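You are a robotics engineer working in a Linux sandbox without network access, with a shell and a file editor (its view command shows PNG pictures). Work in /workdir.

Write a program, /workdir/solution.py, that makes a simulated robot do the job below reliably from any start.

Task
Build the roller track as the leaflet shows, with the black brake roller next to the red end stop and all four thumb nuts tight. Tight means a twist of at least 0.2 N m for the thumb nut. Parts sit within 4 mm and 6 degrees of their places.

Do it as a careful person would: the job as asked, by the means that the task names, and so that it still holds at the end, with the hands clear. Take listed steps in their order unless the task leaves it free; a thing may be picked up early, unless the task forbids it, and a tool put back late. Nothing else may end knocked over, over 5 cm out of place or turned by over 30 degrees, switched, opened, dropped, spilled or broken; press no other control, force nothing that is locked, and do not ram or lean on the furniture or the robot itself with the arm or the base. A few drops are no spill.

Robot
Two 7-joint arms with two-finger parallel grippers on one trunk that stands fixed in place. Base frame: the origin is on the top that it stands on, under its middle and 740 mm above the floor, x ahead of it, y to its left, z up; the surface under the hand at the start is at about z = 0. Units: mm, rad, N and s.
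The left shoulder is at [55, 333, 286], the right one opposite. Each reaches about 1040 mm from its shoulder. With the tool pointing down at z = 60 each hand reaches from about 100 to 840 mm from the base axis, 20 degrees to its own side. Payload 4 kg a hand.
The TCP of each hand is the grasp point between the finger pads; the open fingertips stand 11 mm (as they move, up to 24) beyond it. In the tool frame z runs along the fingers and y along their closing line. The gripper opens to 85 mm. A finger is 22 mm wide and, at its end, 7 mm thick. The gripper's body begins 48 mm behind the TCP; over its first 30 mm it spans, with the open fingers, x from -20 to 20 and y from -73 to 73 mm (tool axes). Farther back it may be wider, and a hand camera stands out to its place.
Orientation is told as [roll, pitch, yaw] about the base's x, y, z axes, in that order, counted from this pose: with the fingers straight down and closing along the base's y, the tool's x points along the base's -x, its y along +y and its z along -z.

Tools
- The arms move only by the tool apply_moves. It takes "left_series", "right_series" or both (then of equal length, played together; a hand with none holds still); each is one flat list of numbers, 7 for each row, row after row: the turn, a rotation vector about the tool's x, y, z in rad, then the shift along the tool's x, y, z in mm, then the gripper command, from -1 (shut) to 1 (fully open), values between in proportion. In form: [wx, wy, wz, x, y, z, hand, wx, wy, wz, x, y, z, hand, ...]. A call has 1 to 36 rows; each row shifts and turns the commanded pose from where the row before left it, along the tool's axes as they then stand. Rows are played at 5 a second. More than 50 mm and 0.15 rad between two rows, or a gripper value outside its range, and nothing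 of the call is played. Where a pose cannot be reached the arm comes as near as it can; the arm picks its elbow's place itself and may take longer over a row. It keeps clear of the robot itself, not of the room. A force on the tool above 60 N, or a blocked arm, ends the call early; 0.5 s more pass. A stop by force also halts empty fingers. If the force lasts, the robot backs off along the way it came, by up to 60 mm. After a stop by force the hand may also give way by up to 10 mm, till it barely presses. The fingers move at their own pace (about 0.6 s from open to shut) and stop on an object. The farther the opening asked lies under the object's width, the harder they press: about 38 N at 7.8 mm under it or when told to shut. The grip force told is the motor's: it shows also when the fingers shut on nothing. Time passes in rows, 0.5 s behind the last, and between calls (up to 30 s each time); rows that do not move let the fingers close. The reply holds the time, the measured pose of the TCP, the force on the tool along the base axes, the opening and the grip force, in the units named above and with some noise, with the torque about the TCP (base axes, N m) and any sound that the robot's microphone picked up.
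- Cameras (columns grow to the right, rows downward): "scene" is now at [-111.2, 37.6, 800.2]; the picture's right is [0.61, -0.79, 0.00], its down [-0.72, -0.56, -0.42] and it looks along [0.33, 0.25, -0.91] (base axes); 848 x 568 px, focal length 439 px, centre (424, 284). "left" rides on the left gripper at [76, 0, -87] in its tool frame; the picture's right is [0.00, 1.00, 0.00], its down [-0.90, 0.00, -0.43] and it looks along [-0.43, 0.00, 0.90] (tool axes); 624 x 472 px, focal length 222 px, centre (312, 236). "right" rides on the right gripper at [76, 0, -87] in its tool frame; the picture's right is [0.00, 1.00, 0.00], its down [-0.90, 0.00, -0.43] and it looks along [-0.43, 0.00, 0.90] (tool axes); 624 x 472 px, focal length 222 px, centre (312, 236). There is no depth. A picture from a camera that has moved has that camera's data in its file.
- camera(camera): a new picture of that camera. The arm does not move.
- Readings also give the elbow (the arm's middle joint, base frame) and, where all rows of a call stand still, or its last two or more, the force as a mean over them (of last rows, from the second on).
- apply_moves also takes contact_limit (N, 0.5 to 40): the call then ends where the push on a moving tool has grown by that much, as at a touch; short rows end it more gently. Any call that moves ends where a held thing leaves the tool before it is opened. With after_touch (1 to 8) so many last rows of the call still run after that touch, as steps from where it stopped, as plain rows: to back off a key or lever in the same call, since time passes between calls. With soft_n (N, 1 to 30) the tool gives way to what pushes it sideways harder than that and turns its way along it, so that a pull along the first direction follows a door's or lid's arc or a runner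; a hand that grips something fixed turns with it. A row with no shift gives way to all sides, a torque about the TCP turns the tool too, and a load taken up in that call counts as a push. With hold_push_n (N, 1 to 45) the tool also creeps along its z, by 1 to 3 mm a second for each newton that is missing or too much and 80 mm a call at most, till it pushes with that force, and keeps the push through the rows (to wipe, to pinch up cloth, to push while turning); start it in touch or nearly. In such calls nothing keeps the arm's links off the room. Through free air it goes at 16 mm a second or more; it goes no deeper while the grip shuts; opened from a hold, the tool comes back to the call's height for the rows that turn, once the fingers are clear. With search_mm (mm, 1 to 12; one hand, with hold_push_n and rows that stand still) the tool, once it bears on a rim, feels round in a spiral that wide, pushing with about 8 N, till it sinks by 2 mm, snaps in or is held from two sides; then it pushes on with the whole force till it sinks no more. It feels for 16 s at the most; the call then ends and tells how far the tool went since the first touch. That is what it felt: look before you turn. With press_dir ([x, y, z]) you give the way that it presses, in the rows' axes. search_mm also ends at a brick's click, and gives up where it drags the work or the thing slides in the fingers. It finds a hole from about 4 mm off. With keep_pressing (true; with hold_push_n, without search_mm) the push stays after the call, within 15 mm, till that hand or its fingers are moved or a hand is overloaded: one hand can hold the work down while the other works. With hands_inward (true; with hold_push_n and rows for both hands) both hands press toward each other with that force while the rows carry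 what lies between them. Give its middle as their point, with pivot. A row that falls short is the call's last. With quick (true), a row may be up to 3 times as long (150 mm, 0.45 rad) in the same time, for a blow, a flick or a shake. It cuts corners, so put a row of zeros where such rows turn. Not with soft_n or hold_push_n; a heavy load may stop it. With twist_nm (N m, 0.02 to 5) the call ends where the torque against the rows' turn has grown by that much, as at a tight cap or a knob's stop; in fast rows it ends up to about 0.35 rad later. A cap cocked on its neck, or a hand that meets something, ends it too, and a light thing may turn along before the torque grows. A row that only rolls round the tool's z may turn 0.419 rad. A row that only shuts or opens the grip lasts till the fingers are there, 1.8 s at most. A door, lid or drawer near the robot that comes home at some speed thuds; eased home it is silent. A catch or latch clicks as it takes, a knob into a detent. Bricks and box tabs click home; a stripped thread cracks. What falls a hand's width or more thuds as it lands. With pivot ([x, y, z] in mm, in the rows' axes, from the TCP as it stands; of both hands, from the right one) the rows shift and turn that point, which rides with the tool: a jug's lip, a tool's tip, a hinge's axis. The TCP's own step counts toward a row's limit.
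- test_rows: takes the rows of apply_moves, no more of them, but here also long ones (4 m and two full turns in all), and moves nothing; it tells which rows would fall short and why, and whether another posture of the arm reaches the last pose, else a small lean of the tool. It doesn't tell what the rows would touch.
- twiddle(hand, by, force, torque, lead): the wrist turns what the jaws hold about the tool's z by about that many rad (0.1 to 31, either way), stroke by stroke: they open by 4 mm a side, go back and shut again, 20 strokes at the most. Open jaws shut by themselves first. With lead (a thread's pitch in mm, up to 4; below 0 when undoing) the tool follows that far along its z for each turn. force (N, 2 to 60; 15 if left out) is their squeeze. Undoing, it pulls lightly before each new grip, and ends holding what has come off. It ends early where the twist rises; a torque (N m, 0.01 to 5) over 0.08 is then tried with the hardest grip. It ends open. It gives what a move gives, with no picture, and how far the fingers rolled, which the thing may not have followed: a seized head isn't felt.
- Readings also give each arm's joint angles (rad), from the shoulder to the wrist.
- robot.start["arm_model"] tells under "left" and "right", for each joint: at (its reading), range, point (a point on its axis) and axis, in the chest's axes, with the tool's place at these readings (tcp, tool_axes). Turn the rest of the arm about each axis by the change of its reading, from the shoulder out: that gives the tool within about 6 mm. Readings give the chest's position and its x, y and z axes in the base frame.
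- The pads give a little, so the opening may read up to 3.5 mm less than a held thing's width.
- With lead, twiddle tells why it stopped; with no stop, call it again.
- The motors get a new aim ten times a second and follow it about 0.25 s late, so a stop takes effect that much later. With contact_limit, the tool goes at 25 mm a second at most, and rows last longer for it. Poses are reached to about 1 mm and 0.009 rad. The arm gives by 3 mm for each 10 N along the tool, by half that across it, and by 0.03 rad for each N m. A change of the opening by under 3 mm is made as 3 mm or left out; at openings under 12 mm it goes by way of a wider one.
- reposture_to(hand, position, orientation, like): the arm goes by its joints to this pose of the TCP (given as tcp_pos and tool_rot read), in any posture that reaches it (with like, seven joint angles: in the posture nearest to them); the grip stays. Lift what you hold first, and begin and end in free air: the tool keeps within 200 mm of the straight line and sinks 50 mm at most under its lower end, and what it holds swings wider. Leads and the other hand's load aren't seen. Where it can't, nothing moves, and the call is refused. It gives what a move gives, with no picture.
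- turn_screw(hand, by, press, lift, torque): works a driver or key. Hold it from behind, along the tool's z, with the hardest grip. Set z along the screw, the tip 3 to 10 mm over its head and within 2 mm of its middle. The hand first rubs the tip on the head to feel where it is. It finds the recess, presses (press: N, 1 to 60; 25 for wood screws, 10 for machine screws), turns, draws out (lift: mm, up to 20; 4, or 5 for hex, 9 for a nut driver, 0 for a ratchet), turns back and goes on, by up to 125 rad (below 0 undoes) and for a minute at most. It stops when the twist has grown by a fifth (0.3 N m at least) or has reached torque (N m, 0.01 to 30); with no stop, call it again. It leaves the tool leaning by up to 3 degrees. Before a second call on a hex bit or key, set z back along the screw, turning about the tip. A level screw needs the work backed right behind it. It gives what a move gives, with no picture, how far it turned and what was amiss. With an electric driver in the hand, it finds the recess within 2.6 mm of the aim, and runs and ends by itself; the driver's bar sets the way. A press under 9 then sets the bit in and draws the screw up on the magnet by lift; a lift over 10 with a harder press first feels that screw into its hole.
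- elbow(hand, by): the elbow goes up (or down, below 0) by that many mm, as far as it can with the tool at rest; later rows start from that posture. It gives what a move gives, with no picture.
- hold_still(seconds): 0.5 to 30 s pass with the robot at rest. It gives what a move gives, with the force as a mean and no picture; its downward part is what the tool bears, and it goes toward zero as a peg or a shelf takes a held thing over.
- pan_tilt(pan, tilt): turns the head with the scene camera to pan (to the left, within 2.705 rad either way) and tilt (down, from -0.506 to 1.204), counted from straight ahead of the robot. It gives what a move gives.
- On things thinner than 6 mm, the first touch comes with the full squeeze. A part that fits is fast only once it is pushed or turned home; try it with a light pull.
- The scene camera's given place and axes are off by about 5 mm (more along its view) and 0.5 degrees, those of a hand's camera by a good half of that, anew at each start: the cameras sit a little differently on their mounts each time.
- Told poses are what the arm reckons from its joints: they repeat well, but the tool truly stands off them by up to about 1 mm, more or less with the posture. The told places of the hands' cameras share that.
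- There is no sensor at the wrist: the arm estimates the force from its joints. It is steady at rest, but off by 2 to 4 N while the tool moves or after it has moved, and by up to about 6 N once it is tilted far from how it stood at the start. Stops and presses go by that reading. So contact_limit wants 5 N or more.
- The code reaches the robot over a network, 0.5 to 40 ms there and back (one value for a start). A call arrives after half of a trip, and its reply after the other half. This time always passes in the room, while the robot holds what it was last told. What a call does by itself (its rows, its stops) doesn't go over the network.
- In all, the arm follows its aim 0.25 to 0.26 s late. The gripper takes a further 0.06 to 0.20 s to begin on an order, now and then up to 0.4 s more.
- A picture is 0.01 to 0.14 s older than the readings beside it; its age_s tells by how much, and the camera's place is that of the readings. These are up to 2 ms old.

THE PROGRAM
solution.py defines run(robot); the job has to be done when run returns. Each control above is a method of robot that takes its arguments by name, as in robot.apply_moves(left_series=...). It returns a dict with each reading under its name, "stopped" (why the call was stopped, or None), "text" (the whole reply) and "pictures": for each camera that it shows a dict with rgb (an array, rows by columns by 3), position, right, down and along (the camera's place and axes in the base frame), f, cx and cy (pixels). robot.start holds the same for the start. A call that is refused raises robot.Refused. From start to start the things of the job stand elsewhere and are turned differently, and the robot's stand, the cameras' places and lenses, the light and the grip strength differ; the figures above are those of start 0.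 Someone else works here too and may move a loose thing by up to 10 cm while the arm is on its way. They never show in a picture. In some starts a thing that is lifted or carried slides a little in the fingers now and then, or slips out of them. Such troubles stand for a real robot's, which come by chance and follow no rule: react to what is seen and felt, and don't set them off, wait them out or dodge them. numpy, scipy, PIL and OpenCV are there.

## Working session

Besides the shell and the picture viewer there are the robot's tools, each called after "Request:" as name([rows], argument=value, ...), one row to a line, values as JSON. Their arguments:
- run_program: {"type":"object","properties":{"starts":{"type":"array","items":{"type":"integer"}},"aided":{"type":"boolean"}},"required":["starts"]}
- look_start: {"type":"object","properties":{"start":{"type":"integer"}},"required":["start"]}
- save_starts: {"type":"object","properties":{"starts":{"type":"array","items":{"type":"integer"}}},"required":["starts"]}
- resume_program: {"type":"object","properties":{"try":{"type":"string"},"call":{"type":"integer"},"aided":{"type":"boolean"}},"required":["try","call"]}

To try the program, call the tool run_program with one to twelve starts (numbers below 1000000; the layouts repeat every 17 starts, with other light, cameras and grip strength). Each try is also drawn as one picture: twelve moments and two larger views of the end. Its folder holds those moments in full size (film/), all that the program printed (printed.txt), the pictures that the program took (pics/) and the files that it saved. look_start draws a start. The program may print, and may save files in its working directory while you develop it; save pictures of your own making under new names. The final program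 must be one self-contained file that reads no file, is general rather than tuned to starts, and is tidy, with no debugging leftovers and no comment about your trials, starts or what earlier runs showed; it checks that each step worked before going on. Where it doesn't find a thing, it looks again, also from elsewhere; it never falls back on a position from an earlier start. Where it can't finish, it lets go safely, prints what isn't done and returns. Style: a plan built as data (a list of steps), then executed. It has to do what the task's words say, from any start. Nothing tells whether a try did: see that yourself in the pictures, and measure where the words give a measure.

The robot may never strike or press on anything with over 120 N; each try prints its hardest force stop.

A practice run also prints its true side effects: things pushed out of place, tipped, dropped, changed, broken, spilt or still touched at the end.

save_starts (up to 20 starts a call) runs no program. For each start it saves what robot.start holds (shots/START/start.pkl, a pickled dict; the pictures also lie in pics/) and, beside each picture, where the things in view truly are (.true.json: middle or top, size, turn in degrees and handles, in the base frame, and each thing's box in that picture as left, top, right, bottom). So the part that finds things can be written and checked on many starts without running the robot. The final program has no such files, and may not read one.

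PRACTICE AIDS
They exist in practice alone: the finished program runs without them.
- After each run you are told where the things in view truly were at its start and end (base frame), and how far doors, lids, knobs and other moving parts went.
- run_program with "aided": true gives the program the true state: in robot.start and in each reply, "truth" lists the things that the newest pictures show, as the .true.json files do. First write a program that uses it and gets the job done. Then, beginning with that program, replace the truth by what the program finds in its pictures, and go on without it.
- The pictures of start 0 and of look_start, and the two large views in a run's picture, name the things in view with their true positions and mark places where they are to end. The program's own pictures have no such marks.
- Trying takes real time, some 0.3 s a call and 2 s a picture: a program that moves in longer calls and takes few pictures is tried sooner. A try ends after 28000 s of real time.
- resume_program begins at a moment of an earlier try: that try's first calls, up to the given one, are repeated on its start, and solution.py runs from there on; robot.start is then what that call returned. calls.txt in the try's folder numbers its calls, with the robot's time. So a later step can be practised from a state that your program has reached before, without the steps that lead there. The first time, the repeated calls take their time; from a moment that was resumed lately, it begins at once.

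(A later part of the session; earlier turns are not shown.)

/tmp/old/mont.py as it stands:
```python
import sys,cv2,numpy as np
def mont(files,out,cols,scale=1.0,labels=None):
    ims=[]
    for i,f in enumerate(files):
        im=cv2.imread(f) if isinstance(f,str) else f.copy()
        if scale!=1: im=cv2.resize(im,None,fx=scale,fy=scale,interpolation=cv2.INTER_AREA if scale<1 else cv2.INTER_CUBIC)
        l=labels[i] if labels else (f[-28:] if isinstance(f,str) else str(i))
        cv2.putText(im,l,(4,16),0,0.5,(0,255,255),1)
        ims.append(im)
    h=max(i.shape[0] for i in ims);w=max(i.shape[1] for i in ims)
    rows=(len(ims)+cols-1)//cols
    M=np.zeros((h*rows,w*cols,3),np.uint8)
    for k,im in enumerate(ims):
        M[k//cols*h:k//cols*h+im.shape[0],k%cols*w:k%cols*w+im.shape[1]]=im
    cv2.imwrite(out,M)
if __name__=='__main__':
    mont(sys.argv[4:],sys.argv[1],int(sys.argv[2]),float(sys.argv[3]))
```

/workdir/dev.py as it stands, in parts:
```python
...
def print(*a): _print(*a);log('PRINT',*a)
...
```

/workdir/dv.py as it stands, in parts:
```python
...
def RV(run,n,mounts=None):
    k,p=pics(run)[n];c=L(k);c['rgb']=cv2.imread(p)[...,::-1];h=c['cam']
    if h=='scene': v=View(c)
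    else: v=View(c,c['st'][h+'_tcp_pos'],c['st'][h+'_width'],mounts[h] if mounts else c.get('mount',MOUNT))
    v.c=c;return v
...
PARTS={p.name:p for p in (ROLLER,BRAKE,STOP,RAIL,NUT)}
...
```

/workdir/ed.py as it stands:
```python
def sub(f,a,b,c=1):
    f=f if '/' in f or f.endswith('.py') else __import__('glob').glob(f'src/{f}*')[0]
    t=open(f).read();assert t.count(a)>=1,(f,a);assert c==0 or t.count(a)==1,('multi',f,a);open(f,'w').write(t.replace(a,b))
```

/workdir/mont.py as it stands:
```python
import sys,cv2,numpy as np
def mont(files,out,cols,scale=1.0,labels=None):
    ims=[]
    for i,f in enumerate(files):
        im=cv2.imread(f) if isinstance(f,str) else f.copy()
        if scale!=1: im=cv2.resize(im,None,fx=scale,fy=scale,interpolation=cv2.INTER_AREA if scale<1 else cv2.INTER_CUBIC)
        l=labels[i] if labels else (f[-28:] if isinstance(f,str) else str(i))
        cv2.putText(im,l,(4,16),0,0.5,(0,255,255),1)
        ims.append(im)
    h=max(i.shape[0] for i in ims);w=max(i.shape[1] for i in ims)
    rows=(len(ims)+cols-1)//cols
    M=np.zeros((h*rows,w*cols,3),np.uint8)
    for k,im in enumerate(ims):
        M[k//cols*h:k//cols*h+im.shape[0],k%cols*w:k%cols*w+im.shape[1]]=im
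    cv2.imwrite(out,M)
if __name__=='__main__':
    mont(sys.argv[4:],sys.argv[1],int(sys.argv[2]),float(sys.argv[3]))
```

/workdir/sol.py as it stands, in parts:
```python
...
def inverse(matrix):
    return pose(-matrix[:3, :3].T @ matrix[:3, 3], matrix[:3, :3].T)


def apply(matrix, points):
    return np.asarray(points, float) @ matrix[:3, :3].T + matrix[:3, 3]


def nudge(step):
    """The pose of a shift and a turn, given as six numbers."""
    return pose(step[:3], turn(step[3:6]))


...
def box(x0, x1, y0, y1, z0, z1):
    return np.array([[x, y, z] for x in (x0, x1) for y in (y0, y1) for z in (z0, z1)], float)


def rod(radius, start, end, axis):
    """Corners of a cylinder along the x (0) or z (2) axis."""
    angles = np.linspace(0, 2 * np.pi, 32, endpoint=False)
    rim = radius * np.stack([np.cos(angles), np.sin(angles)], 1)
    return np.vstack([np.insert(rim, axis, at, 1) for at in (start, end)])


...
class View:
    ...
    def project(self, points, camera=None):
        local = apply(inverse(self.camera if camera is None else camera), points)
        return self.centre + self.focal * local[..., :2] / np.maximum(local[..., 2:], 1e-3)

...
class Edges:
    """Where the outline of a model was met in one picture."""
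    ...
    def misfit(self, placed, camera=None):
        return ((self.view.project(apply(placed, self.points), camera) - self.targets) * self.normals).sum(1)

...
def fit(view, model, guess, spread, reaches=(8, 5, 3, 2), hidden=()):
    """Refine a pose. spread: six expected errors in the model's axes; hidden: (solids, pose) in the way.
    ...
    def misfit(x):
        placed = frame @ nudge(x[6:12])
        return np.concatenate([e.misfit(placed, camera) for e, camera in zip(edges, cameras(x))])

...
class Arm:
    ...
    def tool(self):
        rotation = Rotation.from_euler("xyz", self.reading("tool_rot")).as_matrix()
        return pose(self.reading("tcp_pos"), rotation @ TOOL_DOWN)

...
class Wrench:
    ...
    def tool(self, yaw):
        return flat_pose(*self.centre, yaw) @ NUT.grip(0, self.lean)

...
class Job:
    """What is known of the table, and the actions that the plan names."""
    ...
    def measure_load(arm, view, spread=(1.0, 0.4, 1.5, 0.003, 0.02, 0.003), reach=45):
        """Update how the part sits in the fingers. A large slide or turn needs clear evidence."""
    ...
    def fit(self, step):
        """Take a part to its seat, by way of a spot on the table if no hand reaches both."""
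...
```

```bash
cd /workdir && cat t20.py dv.py dev.py build.py ed.py lg.sh res.py; cat src/45_room.py
```

```text
from dv import *
# collect in-hand roller pictures with truth
D=[]
for run in sorted(glob.glob('runs/05[237]_*')):
    a,b=L(run+'/s02.pkl')['call'],L(run+'/s07.pkl')['call'];P=pics(run)
    for n in sorted(P):
        if not a<n<=b: continue
        c=L(P[n][0])
        if not c.get('load') or c['load'][0] not in('track roller','brake roller'): continue
        part=PARTS[c['load'][0]];v=RV(run,n);ex=v.tool@c['load'][1]
        xs=[x for x in c['truth'] if x['name']==part.name]
        if not xs: continue
        x=min(xs,key=lambda x:np.linalg.norm(x['centre']-ex[:3,3]))
        if abs(x.get('tilt',0))>2 and abs(x.get('tilt',0)-90)>2: pass
        T=flat_pose(*x['centre'],np.radians(x['yaw'])+np.pi/2)
        if T[:3,0]@ex[:3,0]<0: T=T@flat_pose(0,0,0,np.pi)
        D.append((run,n,part.name,T,ex,x.get('tilt')))
pickle.dump(D,open('/tmp/inhand.pkl','wb'));print(len(D),[d[5] for d in D[:20]])
print(np.unique([round(np.arcsin((inverse(d[3])@RV(d[0],d[1]).tool)[0,2]),1) for d in D],return_counts=True))
from sol import *
import pickle,json,time,glob
from mont import mont
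np.set_printoptions(precision=2,suppress=True,linewidth=200)
def L(f): return pickle.load(open(f,'rb'))
def LV(f,h,mount=MOUNT):
    c=L(f);return View(c,c['st'][h+'_tcp_pos'],c['st'][h+'_width'],mount)
def draw(v,things,box=None,s=2,grip=False,pts=()):
    im=cv2.resize(np.ascontiguousarray(v.rgb[...,::-1]).astype(np.uint8),None,fx=s,fy=s,interpolation=cv2.INTER_CUBIC)
    for solids,P in things:
        p,n=outline(v,solids,P,v.free,2.5)
        if len(p):
            for q in v.project(apply(P,p)): cv2.circle(im,tuple(np.round((q+.5)*s-.5).astype(int)),0 if s<4 else 1,(255,0,255),-1)
    for q in pts: cv2.circle(im,tuple(np.round((np.array(q)+.5)*s-.5).astype(int)),1,(0,255,255),-1)
    if grip:
        c,_=cv2.findContours(cv2.resize(v.free,None,fx=s,fy=s,interpolation=0).astype(np.uint8),cv2.RETR_LIST,cv2.CHAIN_APPROX_NONE);cv2.drawContours(im,c,-1,(0,0,255),1)
    if box: im=im[box[1]*s:box[3]*s,box[0]*s:box[2]*s]
    return im
def p6(T): return np.r_[T[:3,3],1000*turn_vector(T[:3,:3])]
import os
def pics(run):
    run=glob.glob(f'runs/{run:03d}_*')[0] if isinstance(run,int) else run
    ks=sorted(glob.glob(run+'/c[0-9]*.pkl'));ps=sorted((p for p in glob.glob(run+'/pics/*.png') if not os.path.basename(p).startswith('000_')),key=lambda p:int(os.path.basename(p).split('_')[0]))
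    return {int(os.path.basename(k)[1:5]):(k,p) for k,p in zip(ks,ps[len(ps)-len(ks):])}
def RV(run,n,mounts=None):
    k,p=pics(run)[n];c=L(k);c['rgb']=cv2.imread(p)[...,::-1];h=c['cam']
    if h=='scene': v=View(c)
    else: v=View(c,c['st'][h+'_tcp_pos'],c['st'][h+'_width'],mounts[h] if mounts else c.get('mount',MOUNT))
    v.c=c;return v
def RUN(r,s): return f'runs/{r:03d}_start{s}'
PARTS={p.name:p for p in (ROLLER,BRAKE,STOP,RAIL,NUT)}
def TP(v,part):
    return [flat_pose(*x['centre'],np.radians(x['yaw'])+(np.pi/2 if part in(ROLLER,BRAKE,STOP) else 0)) for x in (v.c['truth'] or []) if x['name']==part.name]
def save(name,ims,cols=2):
    h=max(i.shape[0] for i in ims);w=max(i.shape[1] for i in ims);rows=-(-len(ims)//cols)
    o=np.zeros((rows*h,cols*w,3),np.uint8)
    for k,i in enumerate(ims):
        if i.ndim==2: i=np.repeat((np.clip(i,0,1)*255).astype(np.uint8)[...,None],3,2)
        o[k//cols*h:k//cols*h+i.shape[0],k%cols*w:k%cols*w+i.shape[1]]=i
    cv2.imwrite('v/'+name+'.png',o)
def crop(m,box,s): return cv2.resize(m[box[1]:box[3],box[0]:box[2]],None,fx=s,fy=s,interpolation=0)
def boxat(v,p,w=80,h=110):
    c=v.project(p).astype(int);x=int(np.clip(c[0]-w,0,v.shape[1]-2*w));y=int(np.clip(c[1]-h,0,v.shape[0]-2*h));return (x,y,x+2*w,y+2*h)
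def fit_part(v,part,*a,**k): return fit(v,part.model,*a,**k)
def JOB(run,k):
    S=L(run+f'/s{k:02d}.pkl');J=Job.__new__(Job);J.frame=S['frame'];J.room=Room.__new__(Room);J.room.__dict__.update(S['room']);J.room.leaflet=S['room'].get('leaflet') if 'leaflet' in S['room'] else S['room']['leaflets'][0];J.fitted={PLAN[i]:v for i,v in S['fitted'].items()};J.upset=set();J.attempt=int(os.environ.get("A",0));J.turned=defaultdict(float);return J
def show(ps): return '; '.join(f"{p.quality:.2f} {'F%d '%np.degrees(p.part.tipped) if p.part.upright else ''}{p.pose[:3,3].round()} {np.degrees(heading(p.pose)):.0f}" for p in ps)
import pickle as _pk, traceback as _tb, time as _tm
np.set_printoptions(precision=1,suppress=True,linewidth=200)
def p6(T): return np.r_[T[:3,3],1000*turn_vector(T[:3,:3])].round(1)
def p4(T): return None if T is None else np.r_[T[:3,3],np.degrees(heading(T)),np.degrees(np.arcsin(T[2,0]))].round(1)
_LOG=[None]
def log(*a):
    if _LOG[0] is None: _LOG[0]=open('log.txt','w')
    _print(*a,file=_LOG[0],flush=True)
import builtins as _bi
_print=_bi.print
def print(*a): _print(*a);log('PRINT',*a)
class Rec:
    def __init__(s,robot):
        s._r=robot;s.start=robot.start;s.Refused=robot.Refused;s.n=0;s.last=dict(robot.start);s.truth=robot.start.get('truth');s.job=None;s.t=0
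    def __getattr__(s,name):
        def f(**k):
            try: r=getattr(s._r,name)(**k)
            except s.Refused as e:
                log('   REFUSED',name,e);raise
            s.n+=1;s.t=r.get('time_s',s.t)
            if r.get('truth'): s.truth=r['truth']
            if name=='camera':
                d=dict(r['pictures'][k['camera']]);d['st']={a:b for a,b in s.last.items() if a not in('pictures','truth')};d['truth']=r.get('truth');d['cam']=k['camera']
                for a in s.job.arms:
                    if a.name==k['camera']: d['mount']=a.mount;d['load']=a.load and (a.load[0].name,a.load[1])
                d['frame']=s.job.frame
                d.pop('rgb');_pk.dump(d,open(f'c{s.n:04d}.pkl','wb'));log(f'   [{s.n} pic {k["camera"]}]')
            elif name!='test_rows':
                s.last={a:b for a,b in r.items() if a not in('pictures','truth')}
                extra=[l for l in r['text'].split('\n') if not l.startswith(('time_s','left_','right_','chest','head','left joints','right joints'))]
                h='left' if 'left_series' in k else 'right' if 'right_series' in k else k.get('hand','left')
                o={a:b for a,b in k.items() if not a.endswith('series')}
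                log(f'   [{s.n} {name[:5]} {h[0]} {len(k.get(h+"_series",[]))//7} t={s.t}]',o or '',np.array(r[h+'_tcp_pos']),'w',r[h+'_width'],r[h+'_finger_force'],'F',np.array(r[h+'_contact_force']),'Tz',r[h+'_torque'][2],'q',np.array(r[h+'_joint angles'])[[0,1,2,6]],' | '.join(extra))
            elif 'fall short' in r['text']: log('   test',r['text'][:300].replace('\n',' | '))
            return r
        return f
def _wrap(cls,name,show):
    f=getattr(cls,name)
    def g(s,*a,**k):
        r=f(s,*a,**k)
        try: m=show(s,r,*a,**k)
        except Exception as e: m='show failed '+repr(e)
        if m: log('  ',name,m)
        return r
    setattr(cls,name,g)
def _kind(p): return f' FALLEN{np.degrees(p.tipped):.0f}' if p.upright else ''
def _near(J,part,T):
    c=[x for x in (J.robot.truth or []) if x['name']==part.name]
    if not c or T is None: return ''
    x=min(c,key=lambda x:np.linalg.norm(np.array(x['centre'])-T[:3,3]))
    dy=(np.degrees(heading(T))-x['yaw']-(90 if part in(ROLLER,BRAKE,STOP) else 0)+90)%180-90
    return f" err {T[:3,3]-x['centre']}"+('' if part is NUT else f' {dy:.1f}')
_wrap(Job,'find',lambda s,r,part,v:f'{part.name} '+'; '.join(f'{x.quality:.2f}{_kind(x.part)} {p4(x.pose)}{_near(s,part,x.pose)}' for x in r)+' .')
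_wrap(Job,'choose',lambda s,m,pl,g:('none' if pl else '') if m is None else f'{_kind(m.part)} {m.arm.name} {m.cost:.2f} {p4(m.lying)} lean {-np.arcsin(m.grip[0,2]):.1f} off {m.grip[0,3]:.0f} relay {m.relay} sweep {m.sweep}')
_ml=Job.measure_load
def _m(s,arm,v,*a):
    part,hold=arm.load;_ml(arm,v,*a);r=arm.load[1];log('   measure_load',p6(r@TOOL4),'change',p6(inverse(hold)@r)[[0,2,4]],_near(s,part,v.tool@r));return r
Job.measure_load=_m
_wrap(Job,'seat_in',lambda s,r,v,st,h:f'{p6(inverse(s.frame@flat_pose(*st.seat))@r)}')
_wrap(Job,'seated',lambda s,r,st,v:f'{st.text} '+('NONE'+_near(s,st.part,s.frame@flat_pose(*st.seat)) if r is None else f'{p6(inverse(s.frame@flat_pose(*st.seat))@r)}'+_near(s,st.part,r)))
_wrap(Job,'calibrate',lambda s,r,st:f'{p4(s.frame)} '+' '.join(str(p6(inverse(MOUNT)@a.mount)) for a in s.arms)+' leaflet '+str(p4(s.room.leaflet)))
_wrap(Job,'survey',lambda s,r,st:f'{p4(s.frame)} wall {p4(s.room.wall)} leaflet '+str(p4(s.room.leaflet)))
TOOL4=pose([0,0,0],TOOL_DOWN)
_wrap(Wrench,'turn',lambda s,r,a:f'stroke {r:.1f} lean {s.lean}')
_wrap(Wrench,'meets_resistance',lambda s,r:f'{r}')
_co=Job.carry_out
def _c(s,step):
    s.robot.job=s;i=PLAN.index(step)
    log(f'== {i} {step.text} call {s.robot.n} t={s.robot.t} cpu={_tm.process_time():.0f}')
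    _pk.dump(dict(frame=s.frame,room=s.room.__dict__,fitted={PLAN.index(k):v for k,v in s.fitted.items()},arm=s.arm and s.arm.name,
        arms=[dict(mount=a.mount,parked=a.parked,opening=a.opening,aim=a.aim) for a in s.arms],call=s.robot.n),open(f's{i:02d}.pkl','wb'))
    return _co(s,step)
Job.carry_out=_c
_run=run
def run(robot):
    r=Rec(robot)
    try: _run(r)
    except Exception:
        log(_tb.format_exc());_print(_tb.format_exc()[-600:])
    log('END',r.n,r.t,'MB',__import__('resource').getrusage(0).ru_maxrss//1024)
import glob,sys
t=''.join(open(f).read() for f in sorted(glob.glob('src/*.py'))).rstrip()+'\n'
open('sol.py','w').write(t)
if len(sys.argv)>1:
    open('solution.py','w').write(t+''.join('\n\n'+open(f).read() for f in sys.argv[1:] if f!='final'))
def sub(f,a,b,c=1):
    f=f if '/' in f or f.endswith('.py') else __import__('glob').glob(f'src/{f}*')[0]
    t=open(f).read();assert t.count(a)>=1,(f,a);assert c==0 or t.count(a)==1,('multi',f,a);open(f,'w').write(t.replace(a,b))
#!/bin/bash
# lg.sh run start pattern before after
f=runs/$(printf %03d $1)_start$2/log.txt
grep -v "pic \|^   find.*  \.$" $f | sed "s/{'contact_limit': 12}/CL/; s/the force on the tool changed by as much as was asked.*/TOUCH/; s/; the commanded pose is now the measured one//; s/'press_dir': \[[^]]*\]//; s/  */ /g; s/apply //" | grep -m${6:-1} -B$4 -A$5 -- "$3" | cut -c1-${W:-190}
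"""res.py RUN START K [exp.py]: solution.py that resumes at plan step K"""
import sys,pickle,base64,zlib,subprocess,numpy as np,glob
r,s,k=map(int,sys.argv[1:4]);run=f'runs/{r:03d}_start{s}'
S=pickle.load(open(f'{run}/s{k:02d}.pkl','rb'));S['room']['bare']=(S['room']['bare']*255).astype(np.uint8)
st=pickle.load(open(f'shots/{s%17}/start.pkl','rb'))
pic={}
for f in sorted(glob.glob(run+'/c[0-9]*.pkl'))[:12]:
    c=pickle.load(open(f,'rb'))
    if c['cam']!='scene': pic[c['cam']]=({a:c[a] for a in ('position','right','down','along','f','cx','cy')},c['st'][c['cam']+'_tcp_pos'])
S['pic']=pic;S['arm_model']=st['arm_model'];S['k']=k
def plain(x):
    if isinstance(x,np.ndarray): return ('ND',x.tobytes(),str(x.dtype),x.shape)
    if isinstance(x,dict): return {a:plain(b) for a,b in x.items()}
    if isinstance(x,(list,tuple)): return [plain(b) for b in x]
    return x.item() if isinstance(x,np.generic) else x
blob=base64.b64encode(zlib.compress(pickle.dumps(plain(S)))).decode()
open('_res.py','w').write(f'''import base64,zlib
def _un(x):
    if isinstance(x,tuple): return np.frombuffer(x[1],x[2]).reshape(x[3]).copy()
    if isinstance(x,dict): return {{a:_un(b) for a,b in x.items()}}
    return [_un(b) for b in x] if isinstance(x,list) else x
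_S=_un(_pk.loads(zlib.decompress(base64.b64decode("{blob}"))))
def _run(r):
    r.start=dict(r.start);r.start['arm_model']=_S['arm_model']
    if 'left_tcp_pos' not in r.start: r.start.update(r.hold_still(seconds=0.5))
    r.start['pictures']={{h:dict(p,rgb=np.zeros((472,624,3))) for h,(p,t) in _S['pic'].items()}}
    job=Job(r);r.job=job
    for a,d in zip(job.arms,_S['arms']):
        a.mount,a.parked,a.opening=d['mount'],d['parked'],d['opening'];a.first_view=View(r.start['pictures'][a.name],_S['pic'][a.name][1],85)
        if a.name==_S['arm']: job.arm=a
    job.frame=_S['frame'];job.room.__dict__.update(_S['room']);job.room.bare=job.room.bare.astype(np.float32)/255
    job.fitted={{PLAN[i]:v for i,v in _S['fitted'].items()}}
    job.keep(job.arm.look());job.upset={{PLAN[_S['k']].part}}
    if 'experiment' in globals(): return experiment(job)
    for step in PLAN[_S['k']:]:
        if not job.carry_out(step): print('FAILED',step.text);break
''')
subprocess.run(['python3','build.py','dev.py','_res.py']+sys.argv[4:]);print('resume at call',S['call'])
# ---------------------------------------------------------------- what stands in the way

LEAFLET_TOP = 265.0


def outside(*gaps):
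    """Distance from a block, given the gaps to its faces; below zero within it."""
    return np.linalg.norm(np.maximum(gaps, 0), axis=0) + np.minimum(np.max(gaps, 0), 0)


class Room:
    """Tall things that hands and loads keep clear of, and the cells where the mat is bare."""

    def __init__(self, shoulders):
        self.posts = np.array([[*shoulder[:2], 52.0] for shoulder in shoulders] + [[10.0, 0.0, 55.0]])
        self.wall = self.leaflet = None    # the x of each points away from the robot
        self.bare = np.zeros(TABLE.points.shape[:2], np.float32)

    def note(self, view):
        """Mat that a view shows is bare; right under a hand's camera, what is not mat is taken."""
        mat = TABLE.show(view, view.mat, 0)
        if view.tool is not None:
            eye = view.camera[:3, 3]
            below = np.linalg.norm(TABLE.points[..., :2] - eye[:2], axis=2) < 0.75 * eye[2]
            self.bare[below & (TABLE.show(view, np.ones(view.shape, np.float32), 0) > 0.99)] = 0
        self.bare = np.maximum(self.bare, mat)

    def find_wall(self, frame):
        """The wall runs along the frame, at the far edge of the mat."""
        back = heading(frame) + np.pi / 2
        if np.cos(back) < 0:
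            back = wrap(back + np.pi)
        depth = apply(inverse(flat_pose(0, 0, 0, back)), TABLE.points[self.bare > 0.8])[:, 0]
        wall = flat_pose(0, 0, 0, back) @ flat_pose(np.percentile(depth, 99.7), 0, 0)
        self.wall = wall @ flat_pose(0, apply(inverse(wall), frame[:3, 3])[1], 0)

    def to_wall(self, points):
        return -apply(inverse(self.wall), points)[..., 0]

    def distance(self, points):
        """To the nearest tall thing. Beside this workplace, the whole strip along the wall counts as tall."""
        gaps = [np.hypot(points[..., 0] - x, points[..., 1] - y) - radius for x, y, radius in self.posts]
        x, y, z = np.moveaxis(apply(inverse(self.wall), points), -1, 0)
        gaps += [-x, outside(-x - 315, 650 - np.abs(y), z - LEAFLET_TOP)]
        x, y, z = np.moveaxis(apply(inverse(self.leaflet), points), -1, 0)
        section = np.maximum(0.342 * z + 0.94 * (np.abs(x - 96) - 96), z - LEAFLET_TOP)
        return np.min(gaps + [outside(section, np.abs(y) - 210)], 0)

    def clearance(self, tools, spheres):
        """For each tool pose, the least gap between the spheres that ride on it and anything tall."""
        return (self.distance(ride(tools, spheres[:, :3])) - spheres[:, 3]).min(1)

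    def is_bare(self, points):
        return TABLE.values(self.bare, points) > 0.4

    def overhang(self, tool):
        """How much of a leaning hand's body would be low over something."""
        centres = apply(tool, BODY[:, :3])
        low = centres[centres[:, 2] - BODY[:, 3] < 85]
        return (~self.is_bare(low[:, None] + rod(35, 0, 0, 2)[:32:4])).sum() / 8
```

```bash
cd /workdir && python3 build.py && ls -la /tmp/inhand.pkl && cat > t21.py <<'EOF'
from dv import *
import sol,sys
D=pickle.load(open('/tmp/inhand.pkl','rb'))
# radius of face outline as measured: for true pose, edges of not_colour for different radii/x
res={}
for run,n,name,T,ex,tilt in D[::2]:
    part=PARTS[name];v=RV(run,n);eye=apply(inverse(T),v.camera[:3,3])
    if abs(eye[0])<part.half[0]+2: continue
    # refine by the body only
    T2,sh=fit(v,lambda e:[(part.colour,part.solids,[rod(14,*[np.copysign(53.6,eye[0])]*2,0)])],T,[.5,.4,.5,.003,.004,.003],(3,2,2))
    row=[]
    for r in (12.0,12.5,13,13.5,14):
        face=[rod(r,*[np.copysign(53.6,eye[0])]*2,0)]
        e=Edges(v,face,T,'not_'+part.colour,3)
        m=e.misfit(T);up=e.points[:,2]>0
        row.append((e.expected,up.sum(),np.median(m[up]) if up.any() else np.nan,(~up).sum(),np.median(m[~up]) if (~up).any() else np.nan))
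    lean=round(float(np.arcsin((inverse(T)@v.tool)[0,2])),1)
    res.setdefault((name,lean),[]).append((row,eye,sh))
for k,rs in sorted(res.items()):
    print(k,len(rs),'eye',np.mean([r[1] for r in rs],0),'body share',np.mean([r[2] for r in rs]))
    print(np.nanmean([r[0] for r in rs],0))
EOF
python3 t21.py 2>&1 | grep -v Warn
```

```text
-rw-r--r-- 1 agent agent 58784 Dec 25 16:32 /tmp/inhand.pkl
  print(np.nanmean([r[0] for r in rs],0))
('brake roller', -0.0) 10 eye [-76.95  -0.05 102.7 ] body share 0.8625081017065716
[[36.9  18.6  -1.42  8.5   2.4 ]
 [38.4  19.4  -1.16  8.6   2.48]
 [40.   19.6  -0.81  8.4   2.6 ]
 [41.6  20.   -0.46  8.1   2.64]
 [43.   20.   -0.13  6.9   2.71]]
('brake roller', 0.2) 4 eye [-94.99  -1.49  85.88] body share 0.8692922374429224
[[45.   23.25 -1.03  2.   -0.83]
 [47.   24.5  -0.29  2.5  -0.2 ]
 [48.75 25.25  0.39  2.5   0.94]
 [50.75 25.25  1.    1.75  0.57]
 [52.75 24.    1.8   1.    0.85]]
('brake roller', 0.4) 3 eye [-107.66   -0.25   70.79] body share 0.8193321331841257
[[52.67 26.67 -2.46  2.   -0.51]
 [55.   28.33 -1.32  2.33  0.04]
 [57.   29.   -0.27  2.    1.07]
 [59.   29.    0.66  1.33  1.43]
 [61.33 29.    1.61  1.    2.22]]
('track roller', -0.0) 34 eye [-75.97  -0.68 100.95] body share 0.8719063141352019
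[[37.62 18.53 -1.85  0.     nan]
 [39.12 19.09 -1.55  0.     nan]
 [40.71 19.62 -1.28  0.     nan]
 [42.29 20.12 -0.94  0.     nan]
 [44.   20.41 -0.62  0.     nan]]
('track roller', 0.2) 26 eye [-94.99  -0.2   87.48] body share 0.8041645141270568
[[44.19 21.88 -2.28  0.     nan]
 [45.92 23.12 -1.75  0.     nan]
 [47.77 24.08 -1.06  0.     nan]
 [49.65 24.85 -0.35  0.     nan]
 [51.62 24.77  0.39  0.04  1.95]]
('track roller', 0.4) 10 eye [-112.35    1.62   69.13] body share 0.7578358593241313
[[52.   24.1  -2.63  0.1   1.02]
 [54.3  25.7  -1.65  0.     nan]
 [56.5  26.8  -0.81  0.3   0.71]
 [58.6  27.4   0.15  0.4   2.45]
 [60.8  27.3   1.15  0.1  -3.  ]]
('track roller', 0.6) 1 eye [-131.07    3.65   41.93] body share 0.7241379310344828
[[56.    2.   -2.83  0.     nan]
 [58.   13.   -3.    0.     nan]
 [58.   16.   -3.    0.     nan]
 [59.   16.   -1.98  0.     nan]
 [61.   14.   -0.84  0.     nan]]
```

```bash
cd /workdir && cat > t22.py <<'EOF'
from dv import *
import sol,sys
D=pickle.load(open('/tmp/inhand.pkl','rb'))
A={}
for run,n,name,T,ex,tilt in D:
    part=PARTS[name];v=RV(run,n);eye=apply(inverse(T),v.camera[:3,3])
    if abs(eye[0])<part.half[0]+2: continue
    s=np.sign(eye[0])
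    face=[rod(13.5,53.3*s,53.3*s,0)]
    e=Edges(v,face,T,'not_'+part.colour,4)
    up=e.points[:,2]>1
    if up.sum()<8: continue
    P=e.points[up];m=e.misfit(T)[up]
    def mis(dr,dx):
        Q=P.copy();Q[:,1:]*=(13.5+dr)/13.5;Q[:,0]+=dx*s
        return ((v.project(apply(T,Q))-e.targets[up])*e.normals[up]).sum(1)
    A.setdefault(name,[]).append(np.c_[m,mis(1,0)-m,mis(0,1)-m])
for name,a in A.items():
    a=np.vstack(a);x=np.zeros(2)
    for _ in range(10):
        r=a[:,0]+a[:,1:]@x;w=1/(1+(r/0.7)**2)
        x=np.linalg.lstsq(a[:,1:]*w[:,None]**.5,-a[:,0]*w**.5,rcond=None)[0]
    print(name,len(a),13.5+x[0],53.3+x[1],np.percentile(np.abs(r),[50,75,90]))
EOF
python3 t22.py 2>&1 | grep -v Warn
```

```text
track roller 3190 12.773234462735982 52.978533141528494 [0.87 1.51 2.25]
brake roller 785 12.652466064271357 53.17761953070383 [0.82 1.43 1.94]
```

```bash
cd /workdir && cat > t23.py <<'EOF'
from dv import *
import sol,sys,types
from multiprocessing import Pool
D=pickle.load(open('/tmp/inhand.pkl','rb'))
def one(d):
    run,n,name,T,ex,tilt=d
    part=PARTS[name];v=RV(run,n);out=[]
    rng=np.random.default_rng(n)
    for k,pert in enumerate([np.zeros(6),[rng.choice([-1,1])*rng.uniform(3,12),0,0,0,0,0],[rng.uniform(-3,3),0,rng.uniform(0,6),0,0,0],[0,0,0,0,rng.choice([-1,1])*rng.uniform(.05,.25),0]]):
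        arm=types.SimpleNamespace(load=(part,inverse(v.tool)@(ex if k==0 else T@nudge(np.array(pert,float)))))
        try:
            Job.measure_load(arm,v)
            P=v.tool@arm.load[1];e=inverse(T)@P
            sh=fit(v,part.model,P,[.01]*3+[1e-4]*3,(2,))[1]
            out.append([e[0,3],e[2,3],1000*np.arcsin(e[2,0]),sh])
        except Trouble: out.append([99,99,999,0])
    return out
if __name__=='__main__':
    cv2.setNumThreads(1)
    with Pool(4) as p: R=np.array(p.map(one,D))
    for k in range(R.shape[1]):
        a=np.abs(R[:,k]);print(k,'p50',np.percentile(a,50,0),'p95',np.percentile(a,95,0),'max',a.max(0),'share p5',np.percentile(a[:,3],5).round(2),'bad',((a[:,0]>2.5)|(a[:,1]>3.5)|(a[:,2]>60)).sum())
    bad=[(D[i][0][5:],D[i][1],D[i][2][0],R[i,0].round(1).tolist()) for i in range(len(D)) if abs(R[i,0,0])>2 or abs(R[i,0,1])>3 or abs(R[i,0,2])>50]
    print(*bad,sep='\n')
EOF
nproc; time python3 t23.py 2>&1 | tail -20
```

```text
2
0 p50 [0.45 0.33 6.04 0.69] p95 [ 1.24  1.17 19.07  0.75] max [  7.29   4.54 163.04   0.76] share p5 0.55 bad 4
1 p50 [0.64 0.45 9.96 0.68] p95 [ 2.86  1.79 28.54  0.75] max [ 99.    99.   999.     0.76] share p5 0.54 bad 11
2 p50 [ 0.72  0.56 11.63  0.68] p95 [ 2.08  1.47 27.82  0.75] max [  8.51   4.3  106.82   0.75] share p5 0.53 bad 5
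3 p50 [ 0.76  0.62 13.02  0.68] p95 [ 2.74  2.06 33.09  0.75] max [ 99.    99.   999.     0.76] share p5 0.53 bad 10
('053_start77', 102, 'b', [-2.2, 0.9, 3.5, 0.5])
('057_start1012', 66, 't', [6.4, -3.7, 3.0, 0.6])
('057_start1012', 74, 't', [7.3, -4.5, -115.3, 0.6])
('057_start1012', 82, 't', [5.9, -2.4, -163.0, 0.6])
('057_start1012', 85, 't', [5.5, -1.3, 5.9, 0.4])
real	1m1.805s
user	1m58.614s
sys	0m0.995s
```

```bash
cd /workdir && python3 - <<'EOF'
from ed import sub
sub('15','''            face = [rod(14, *[np.copysign(self.half[0], eye[0])] * 2, 0)]
            return [(self.colour, self.solids, face), ("not_" + self.colour, face, [])]
''','''            end = np.copysign(53, eye[0])    # of the collar at this end, only the upper edge stands out
            return [(self.colour, self.solids, [rod(14, end, end, 0)]),
                    ("not_" + self.colour, [rod(12.8, end, end, 0)], [box(end, end, -16, 16, -16, -3)])]
''')
EOF
python3 build.py; time python3 t23.py 2>&1 | tail -20; grep -n "measure_load\|^==\|PRINT" runs/057_start1012/log.txt | head -40
```

```text
0 p50 [0.37 0.3  4.61 0.91] p95 [ 1.15  0.89 18.3   0.92] max [  5.43   1.33 187.2    0.93] share p5 0.79 bad 3
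1 p50 [0.49 0.42 8.53 0.91] p95 [ 1.57  1.31 24.59  0.92] max [  6.91   3.29 165.97   0.93] share p5 0.8 bad 4
2 p50 [ 0.61  0.55 10.06  0.9 ] p95 [ 1.87  1.44 26.04  0.92] max [  5.36   5.18 145.47   0.93] share p5 0.79 bad 2
3 p50 [ 0.57  0.57 11.13  0.91] p95 [ 1.6   1.37 26.58  0.92] max [  8.2    2.3  163.99   0.93] share p5 0.79 bad 3
('057_start1012', 74, 't', [1.3, -0.5, -147.6, 0.8])
('057_start1012', 82, 't', [-0.7, 0.9, -187.2, 0.8])
('057_start1012', 85, 't', [5.4, -0.8, -3.0, 0.6])
1:== 0 find the frame call 0 t=0 cpu=0
3:== 1 measure the frame call 0 t=0 cpu=1
23:== 2 fit track roller 1 call 18 t=33.4 cpu=4
38:   measure_load [  1.1  -0.5  17.4  -0.2 196.9  -1.5] change [-0.3  0.3 -3.1]  err [-1.4  0.1 -1.5] -0.3
41:   measure_load [  1.1  -0.2  17.1   0.1 193.2   1.5] change [-0.1  0.3 -3.7]  err [-1.1 -0.4 -1.1] -0.2
52:== 3 fit track roller 2 call 37 t=63.4 cpu=5
67:   measure_load [  0.2   0.   18.6  -0.3 396.9  -1.3] change [-0.6  0.2 -3.1]  err [ 0.1  0.6 -0.7] -0.3
70:   measure_load [  0.3  -0.1  18.6  -0.6 395.6  -3. ] change [-0.1 -0.  -1.4]  err [ 0.5  0.3 -0.1] 0.2
80:== 4 fit track roller 3 call 55 t=89.0 cpu=6
95:   measure_load [ -4.8  -0.2  24.6   0.2 357.3   1.1] change [  6.   -2.8 -42.7]  err [-6.3 -1.3 -4.2] 0.2
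98:   measure_load [ -4.7  -0.2  24.4   0.  356.5   0.2] change [-0.2  0.2 -0.8]  err [-6.4  0.5 -3.7] 0.1
108:   measure_load [ -4.5  -0.4  26.9  -0.6 471.   -2.4] change [  0.7  -2.4 114.5]  err [-7.3 -0.  -4.5] -1.7
118:   measure_load [ -3.3  -0.2  24.9  -0.4 639.   -2.4] change [ -2.    1.2 167.9]  err [-5.9  0.1 -2.4] -1.9
121:PRINT fit track roller 3: the track roller did not go into its seat
124:   measure_load [ -3.5  -0.   24.6  -0.3 636.8  -2.1] change [-0.   0.3 -2.1]  err [-5.5 -0.6 -1.3] 0.1
146:   measure_load [ 0.  -0.2 16.8 -0.   5.9 -0.4] change [-0.2 -0.2  5.9]  err [-0.5 -0.  -0.5] -0.3
149:   measure_load [ 0.1 -0.4 17.2 -0.   8.7 -1.3] change [-0.1 -0.3  2.8]  err [-0.  -0.2 -0.8] -0.2
160:== 5 fit track roller 4 call 111 t=189.6 cpu=9
185:   measure_load [  0.4  -0.2  19.5  -0.2 399.7  -1.2] change [ 0.4  0.1 -0.3]  err [-0.4  0.7 -0.9] 0.1
188:   measure_load [  0.5  -0.   19.1  -0.7 397.2  -3.6] change [-0.2  0.3 -2.5]  err [ 0.3 -0.3 -0.3] 0.2
199:== 6 fit the brake roller call 137 t=224.6 cpu=10
214:   measure_load [  0.    0.   19.7  -0.  396.8  -0. ] change [ 0.1  0.1 -3.2]  err [-0.4 -0.4 -1. ] 0.3
217:   measure_load [ -0.1   0.2  19.1   0.3 387.    1.5] change [-0.1  0.5 -9.8]  err [-0.1 -0.2 -0.3] 0.2
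226:== 7 fit the end stop call 153 t=242.9 cpu=10
245:   measure_load [-1.6  0.2 25.8  0.2 -0.  -0.6] change [-0.1  0.1 -0. ]  err [ 0.5 -0.6  0.1] 0.5
248:   measure_load [ -1.2   0.1  25.6  -0.1 -10.8  -2.6] change [ -0.4   0.2 -10.7]  err [ 0.6 -0.5  0.1] 0.3
258:== 8 fit guide rail 1 call 170 t=259.8 cpu=11
270:   measure_load [-55.    0.3  21.2  -0.1   3.6  -2.9] change [0.4 0.1 3.6]  err [0.5 0.  0.4] 0.3
273:   measure_load [-54.9   0.3  21.6  -0.1   3.4  -3.4] change [-0.1 -0.4 -0.2]  err [ 0.9 -0.5 -0.7] 0.3
287:== 9 fit guide rail 2 call 191 t=284.4 cpu=12
302:   measure_load [-54.2   0.4  21.3  -0.1   3.2  -4.7] change [0.2 0.1 3.2]  err [ 0.2 -0.5  0.4] 0.5
305:   measure_load [-54.1   0.3  21.8  -0.1   0.3  -4.5] change [-0.1 -0.4 -2.9]  err [ 0.7 -0.  -0.1] -0.2
319:== 10 fit thumb nut 1 call 211 t=310.4 cpu=15
335:   measure_load [  1.    0.   21.3  -0.  200.6   0. ] change [ 0.4 -0.   0.6]  err [-0.3 -0.7  0. ]
338:   measure_load [  1.    0.1  21.1   0.1 198.9   0. ] change [-0.   0.3 -1.7]  err [0.2 0.3 0.4]
347:== 11 tighten thumb nut 1 call 230 t=329.6 cpu=15
409:== 12 fit thumb nut 2 call 278 t=462.3 cpu=16
423:   measure_load [ -0.6  -0.1  22.4  -0.1 200.5   0. ] change [ 0.2 -0.   0.5]  err [-0.3 -0.5 -0. ]
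426:   measure_load [ -0.5  -0.2  22.1  -0.1 197.1   0. ] change [-0.1  0.3 -3.3]  err [-0.  -0.3  0.4]
438:== 13 tighten thumb nut 2 call 297 t=489.2 cpu=17
real	0m42.398s
user	1m22.587s
sys	0m0.949s
```

```bash
cd /workdir && head -c 1500 xlib.py; for f in x9.py x10.py x11.py; do echo "--- $f"; head -c 1500 $f; done; echo; sed -n 55,80p runs/056_start1012/calls.txt | cut -c1-150; grep -c hold_push runs/05[23]*/log.txt; cat runs/056_start1012/printed.txt
```

```text
import numpy as np, cv2, pickle
from scipy.spatial.transform import Rotation as Rot
R0=np.diag([-1.,1,-1])
def rpy2R(r): return Rot.from_euler('xyz',r).as_matrix()@R0
def R2rpy(R): return Rot.from_matrix(R@R0).as_euler('xyz')
class X:
    def __init__(s,robot):
        s.r=robot; s.st=robot.start; s.g={'left':1.,'right':1.}; s.n=0
    def pose(s,h): return np.array(s.st[h+'_tcp_pos'],float), rpy2R(s.st[h+'_tool_rot'])
    def rows(s,h,p,R,step=45,ast=0.14):
        p0,Ra=s.pose(h); p=np.array(p,float)
        w=Rot.from_matrix(Ra.T@R).as_rotvec()
        n=int(max(1,np.ceil(np.linalg.norm(p-p0)/step),np.ceil(np.linalg.norm(w)/ast)))
        out=[];Rc=Ra
        for i in range(n):
            out+=list(w/n)+list(Rc.T@(p-p0)/n)+[s.g[h]]
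            Rc=Rc@Rot.from_rotvec(w/n).as_matrix()
        return [float(x) for x in out]
    def go(s,h,p,rpy,step=45,**k):
        R=rpy2R(rpy) if len(np.shape(rpy))==1 else rpy
        s.st=s.r.apply_moves(**{h+'_series':s.rows(h,p,R,step)},**k)
        q,Q=s.pose(h)
        print('go',h,np.round(p,1),'err',np.round(q-p,1),np.round(Rot.from_matrix(Q@R.T).as_rotvec(),3),s.st['stopped'],'t',s.st['time_s'],'F',s.st[h+'_contact_force'],list(s.st['pictures']))
        return s.st
    def grip(s,h,g):
        s.g[h]=g
        s.st=s.r.apply_moves(**{h+'_series':[0,0,0,0,0,0,g]})
        print('grip',g,s.st[h+'_width'],s.st[h+'_finger_force'],s.st['time_s'])
    def pic(s,h,name):
        r=s.r.camera(camera=h)
        d=dict(r['pictures'][h]); d['s--- x9.py
def experiment(job):
    arm=job.arms[0];job.use(arm);F=job.frame
    def tr():
        arm.look();print([(apply(inverse(F),x['centre']).round(),x.get('tilt')) for x in job.robot.truth if x['name']=='thumb nut' and x['centre'][2]<40])
    best=min(((effort(arm,job.room,T[None],hand_spheres(0))[0],k,T) for k in (0,2) for T in [tool_pose(348,-95,24+finger_tip(0),heading(F)+ACROSS+k*ACROSS)]),key=lambda x:x[0])
    T=best[2];print(best[:2])
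    arm.opening=0;job.travel(arm,above(T,0));tr()
    arm.settle(raised(T,25),1.0);arm.lower(T[2,3]-3);tr()
    for d in (20,20,30):
        arm.press(between(arm.aim,pose(F[:3,0]*d)@arm.aim,5));print(p4(inverse(F)@arm.tool));tr()
    arm.line(above(arm.aim,0));tr()
--- x10.py
def experiment(job):
    job.upset=set();F=job.frame;spots=list(SPOTS);real=Job.insert;drop=[False]
    def tr(): return [(apply(inverse(F),x['centre']).round(),x.get('tilt')) for x in job.robot.truth if x['name']=='thumb nut' and not any(apart(flat_pose(*x['centre']),p)<5 for p in job.fitted.values()) and np.abs(apply(inverse(F),x['centre'])[:2]/[260,160]).max()<1]
    def insert(s,step,move):
        if drop[0] and spots:
            drop[0]=False;spot=spots.pop(0);arm=move.arm;at=lifted(NUT,move.goal)@move.grip
            at[:2,3]+=(apply(F,[*spot,0])-move.goal[:3,3])[:2]
            s.travel(arm,at);arm.grip(45);arm.load=None;s.look(arm);print('DROP',spot,tr());raise Trouble('dropped')
        return real(s,step,move)
    Job.insert=insert
    for step in PLAN[10:18:2]:
        drop[0]=True;n0=job.robot.n
        try: ok=job.carry_out(step)
        except Exception as e: print(_tb.format_exc()[-400:]);return
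        job.look_from_head();print('  ->',ok,job.robot.n-n0,'calls; near frame',tr())
        if not ok: break
    job.leave()
--- x11.py
def experiment(job):
    step=PLAN[_S['k']];stud=apply(job.frame,[*step.seat[:2],NUT_TIGHT+.5])
    _,wr=max(job.wrenches(stud),key=lambda w:w[0]);arm=wr.arm;job.use(arm);arm.opening=NUT.opening
    def yaw():
        arm.look();return min((x for x in job.robot.truth if x['name']=='thumb nut'),key=lambda x:np.linalg.norm(x['centre']-stud))['yaw']
    y0=yaw()
    def tr(): return 34+np.radians((y0-yaw()-np.degrees(34))%360)
    over=above(wr.tool(wr.yaw),NUT.opening);job.travel(arm,over);job.look(arm)
    wr.put_on(job.seated(step,job.views[0]));done=0
    while done<36: done+=wr.turn(36.2-done)
    wr.take_hold(1.0);arm.grip(NUT.opening);log('>> start %.3f'%tr())
    for T in (0.1,0.15,0.2,0.2,0.25,0.3,0.4):
        r=job.robot.twiddle(hand=arm.name,by=3,force=60,torque=T,lead=1.0);arm.readings.update(r)
        log('>> T',T,'true %.3f'%tr(),r['stopped'],[l for l in r['text'].split('\n') if 'roll' in l])
    arm.aim=arm.tool;wr.yaw=np.clip(wr.middle+wrap(tool_yaw(arm.aim)-wr.middle),wr.low,wr.low+wr.span)
    for k in range(4):
        wr.turn(1.5);t=arm.reading('torque')[2];arm.grip(NUT.opening);log('>> stroke true %.3f'%tr(),'twist %.2f'%(t-arm.reading('torque')[2]))

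55 100.1 s apply_moves
56 100.1 s camera
57 101.4 s apply_moves
58 102.6 s apply_moves
59 104.5 s apply_moves
60 105.9 s apply_moves
61 114.7 s apply_moves
62 115.6 s apply_moves
63 116.8 s apply_moves
64 116.8 s camera
65 117.8 s apply_moves
66 118.8 s apply_moves
67 118.8 s camera
68 119.1 s test_rows
69 121.3 s apply_moves
70 121.3 s camera
71 122.8 s apply_moves
72 122.8 s camera
73 124.2 s apply_moves
74 124.9 s test_rows
75 125.9 s apply_moves
76 127.8 s apply_moves
77 128.8 s apply_moves
78 128.8 s camera
79 132.0 s apply_moves
80 132.0 s camera
runs/052_start63/log.txt:4
runs/052_start64/log.txt:4
runs/052_start65/log.txt:6
runs/052_start66/log.txt:3
runs/052_start67/log.txt:5
runs/052_start68/log.txt:4
runs/052_start69/log.txt:2
runs/052_start70/log.txt:2
runs/053_start71/log.txt:5
runs/053_start72/log.txt:7
runs/053_start73/log.txt:6
runs/053_start75/log.txt:7
runs/053_start76/log.txt:5
runs/053_start77/log.txt:4
runs/053_start78/log.txt:4
runs/053_start79/log.txt:3
fit track roller 2: the track roller is not in its seat
fit track roller 2: the track roller is not in the fingers as it should be
fit track roller 2: the track roller is not in the fingers as it should be
fit track roller 2: the track roller is not in the fingers as it should be
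fit track roller 2: the track roller is not in its seat
fit track roller 2: stopped in row 2 (left hand): the force on the tool passed its limit at 80 N (the readings are from after the stop); the commanded pose is now the measured one
Not done: fit track roller 2; fit track roller 3; fit track roller 4; fit the brake roller; fit the end stop; fit guide rail 1; fit guide rail 2; fit thumb nut 1; tighten thumb nut 1; fit thumb nut 2; tighten thumb nut 2; fit thumb nut 3; tighten thumb nut 3; fit thumb nut 4; tighten thumb nut 4; check the track
```

```bash
cd /workdir && for f in runs/05[23]*/log.txt; do awk '/^==/{s=$2} /hold_push/{c[s]++} END{for(k in c) printf "%s:%d ",k,c[k]; print ""}' $f; done
```

```text
8:1 9:3 
8:1 9:1 16:2 
8:1 9:3 10:2 
8:1 9:1 10:1 
6:1 8:3 9:1 
8:1 9:1 10:2 
8:1 9:1 
8:1 9:1 
8:2 9:1 12:2 
8:3 9:1 10:1 16:2 
8:3 9:3 
8:2 9:1 12:2 16:2 
8:3 9:1 10:1 
8:1 9:1 14:2 
8:2 9:1 16:1 
8:2 9:1 
```

```bash
cd /workdir && for f in x5.py x6.py x7.py x8.py; do echo "--- $f"; head -c 900 $f; done; cat runs/056_start1012/pics/080_left.json 2>/dev/null | head -c 600; ls runs/056_start1012/pics | tail -30
```

```text
--- x5.py
def experiment(job):
    step=PLAN[10];goal=job.frame@flat_pose(*step.seat)
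    arm=job.arms[1];job.use(arm)
    def tip(x,y,yaw,moves):
        job.use(arm);job.travel(arm,tool_pose(x,y,110,yaw))
        def tp(z,lean,d=0): return tool_pose(x,y,z,yaw,lean)@flat_pose(0,0,d-finger_tip(26))
        for z0,z1,l0,l1 in moves:
            arm.opening=40
            arm.line(tp(60,l0,5));arm.line(tp(25,l0,5));arm.ease(tp(z0+1,l0,5));arm.grip(0)
            arm.line(tp(60,l0,5));arm.line(tp(60,l1,5));arm.line(tp(30,l1,5));arm.ease(tp(z1,l1,5));arm.grip(40)
            arm.line(tp(80,l1));arm.line(tp(86,0))
            job.views.clear();v=job.keep(arm.look())
            t=min([t for t in job.robot.truth if t['name']=='thumb nut'],key=lambda t:np.hypot(t['centre'][0]-x,t['centre'][1]-y));log('TRUTH',t)
            x,y=t['centre'][:2]
    def carry(a,b):
        m=job.moves(NUT,flat_pose(*a,8),fl--- x6.py
def experiment(job):
    for arm in job.arms:
        job.use(arm);s=arm.side
        job.travel(arm,arm.from_polar([[450,-s*.8,110,np.pi,0,0]])[0])
        for z in (15,120):
            log(arm.name,z)
            for y in range(300,-420,-60):
                o=''
                for x in range(100,300,20):
                    b=np.arctan2(s*y-arm.shoulder[1],x-arm.shoulder[0]);T=tool_pose(x,s*y,z,b+np.pi)
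                    way=polar_line(arm.polar_now(),arm.polar(T[None])[0],0.4)
                    t=job.robot._r.test_rows(**arm.series(arm.from_polar(way),arm.aim))['text']
                    o+='.' if 'fall short' not in t else 'B' if "robot's body" in t else 'O' if 'other arm' in t else 'x'
                    if o[-2:]=='..': break
                log(f'{y:5d} {o}')
--- x7.py
def experiment(job):
    arm=job.arms[1];job.use(arm)
    P=flat_pose(386,-293,16,np.radians(-1))
    m=[m for m in job.moves(RAIL,P,P) if m.arm is arm][0]
    arm.opening=24;job.travel(arm,above(m.lying@m.grip,24));job.pick(m)
    G=flat_pose(370,-320,19,np.radians(-5))@nudge([0,0,0,-.9,0,0])@inverse(P)@m.lying
    arm.line(raised(arm.aim,40));arm.line(raised(G,40)@m.grip);arm.ease(G@m.grip)
    arm.load=None;arm.grip(50);arm.line(arm.aim@flat_pose(0,0,-60));arm.line(raised(m.lying@m.grip,80))
    job.views.clear();job.look(arm)
    log([t for t in job.robot.truth if t['name']=='guide rail'])
    for step in PLAN[8:10]: job.carry_out(step)
--- x8.py
def experiment(job):
    arm=job.arms[1];arm.opening=36;arm.aim=arm.tool;arm.parked=False;job.arm=arm
    stud=apply(job.frame,[*STUDS[0],56.5]);grip=NUT.grip(0,0)
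    def tr():
        arm.look();x=min((x for x in job.robot.truth if x['name']=='thumb nut'),key=lambda x:np.linalg.norm(x['centre']-stud));return x['yaw']
    y0=tr();stud[:2]=job.seated(PLAN[11],arm.look())[:2,3]
    yaw=tool_yaw(arm.aim)+0.6
    at=lambda a:flat_pose(*stud,a)@grip
    job.travel(arm,raised(at(yaw),24));arm.settle(raised(at(yaw),24),1);arm.reach_down(at(yaw)[2,3]);arm.aim=arm.tool
    arm.line(at(yaw))
    for T in (0.1,0.15,0.2,0.25,0.3,0.4,0.5,0.6):
        r=job.robot.twiddle(hand='right',by=3,force=15,torque=T,lead=1.0);arm.readings.update(r)
        log('>> T',T,'true %.3f'%(36.84+np.radians((y0-tr()+5)%360-5)),r['stopped'])
{"position": [429.5, 144.4, 158.6], "right": [-0.0052, -1.0, 0.0065], "down": [-0.6595, 0.0084, 0.7517], "along": [-0.7517, -0.0004, -0.6595], "f": 221.6, "cx": 312.0, "cy": 236.0, "age_s": 0.081}189_left.json
189_left.png
195_left.json
195_left.png
198_left.json
198_left.png
200_left.json
200_left.png
208_left.json
208_left.png
210_left.json
210_left.png
221_left.json
221_left.png
233_left.json
233_left.png
236_left.json
236_left.png
239_left.json
239_left.png
241_left.json
241_left.png
247_left.json
247_left.png
250_left.json
250_left.png
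254_left.json
254_left.png
259_left.json
259_left.png
```

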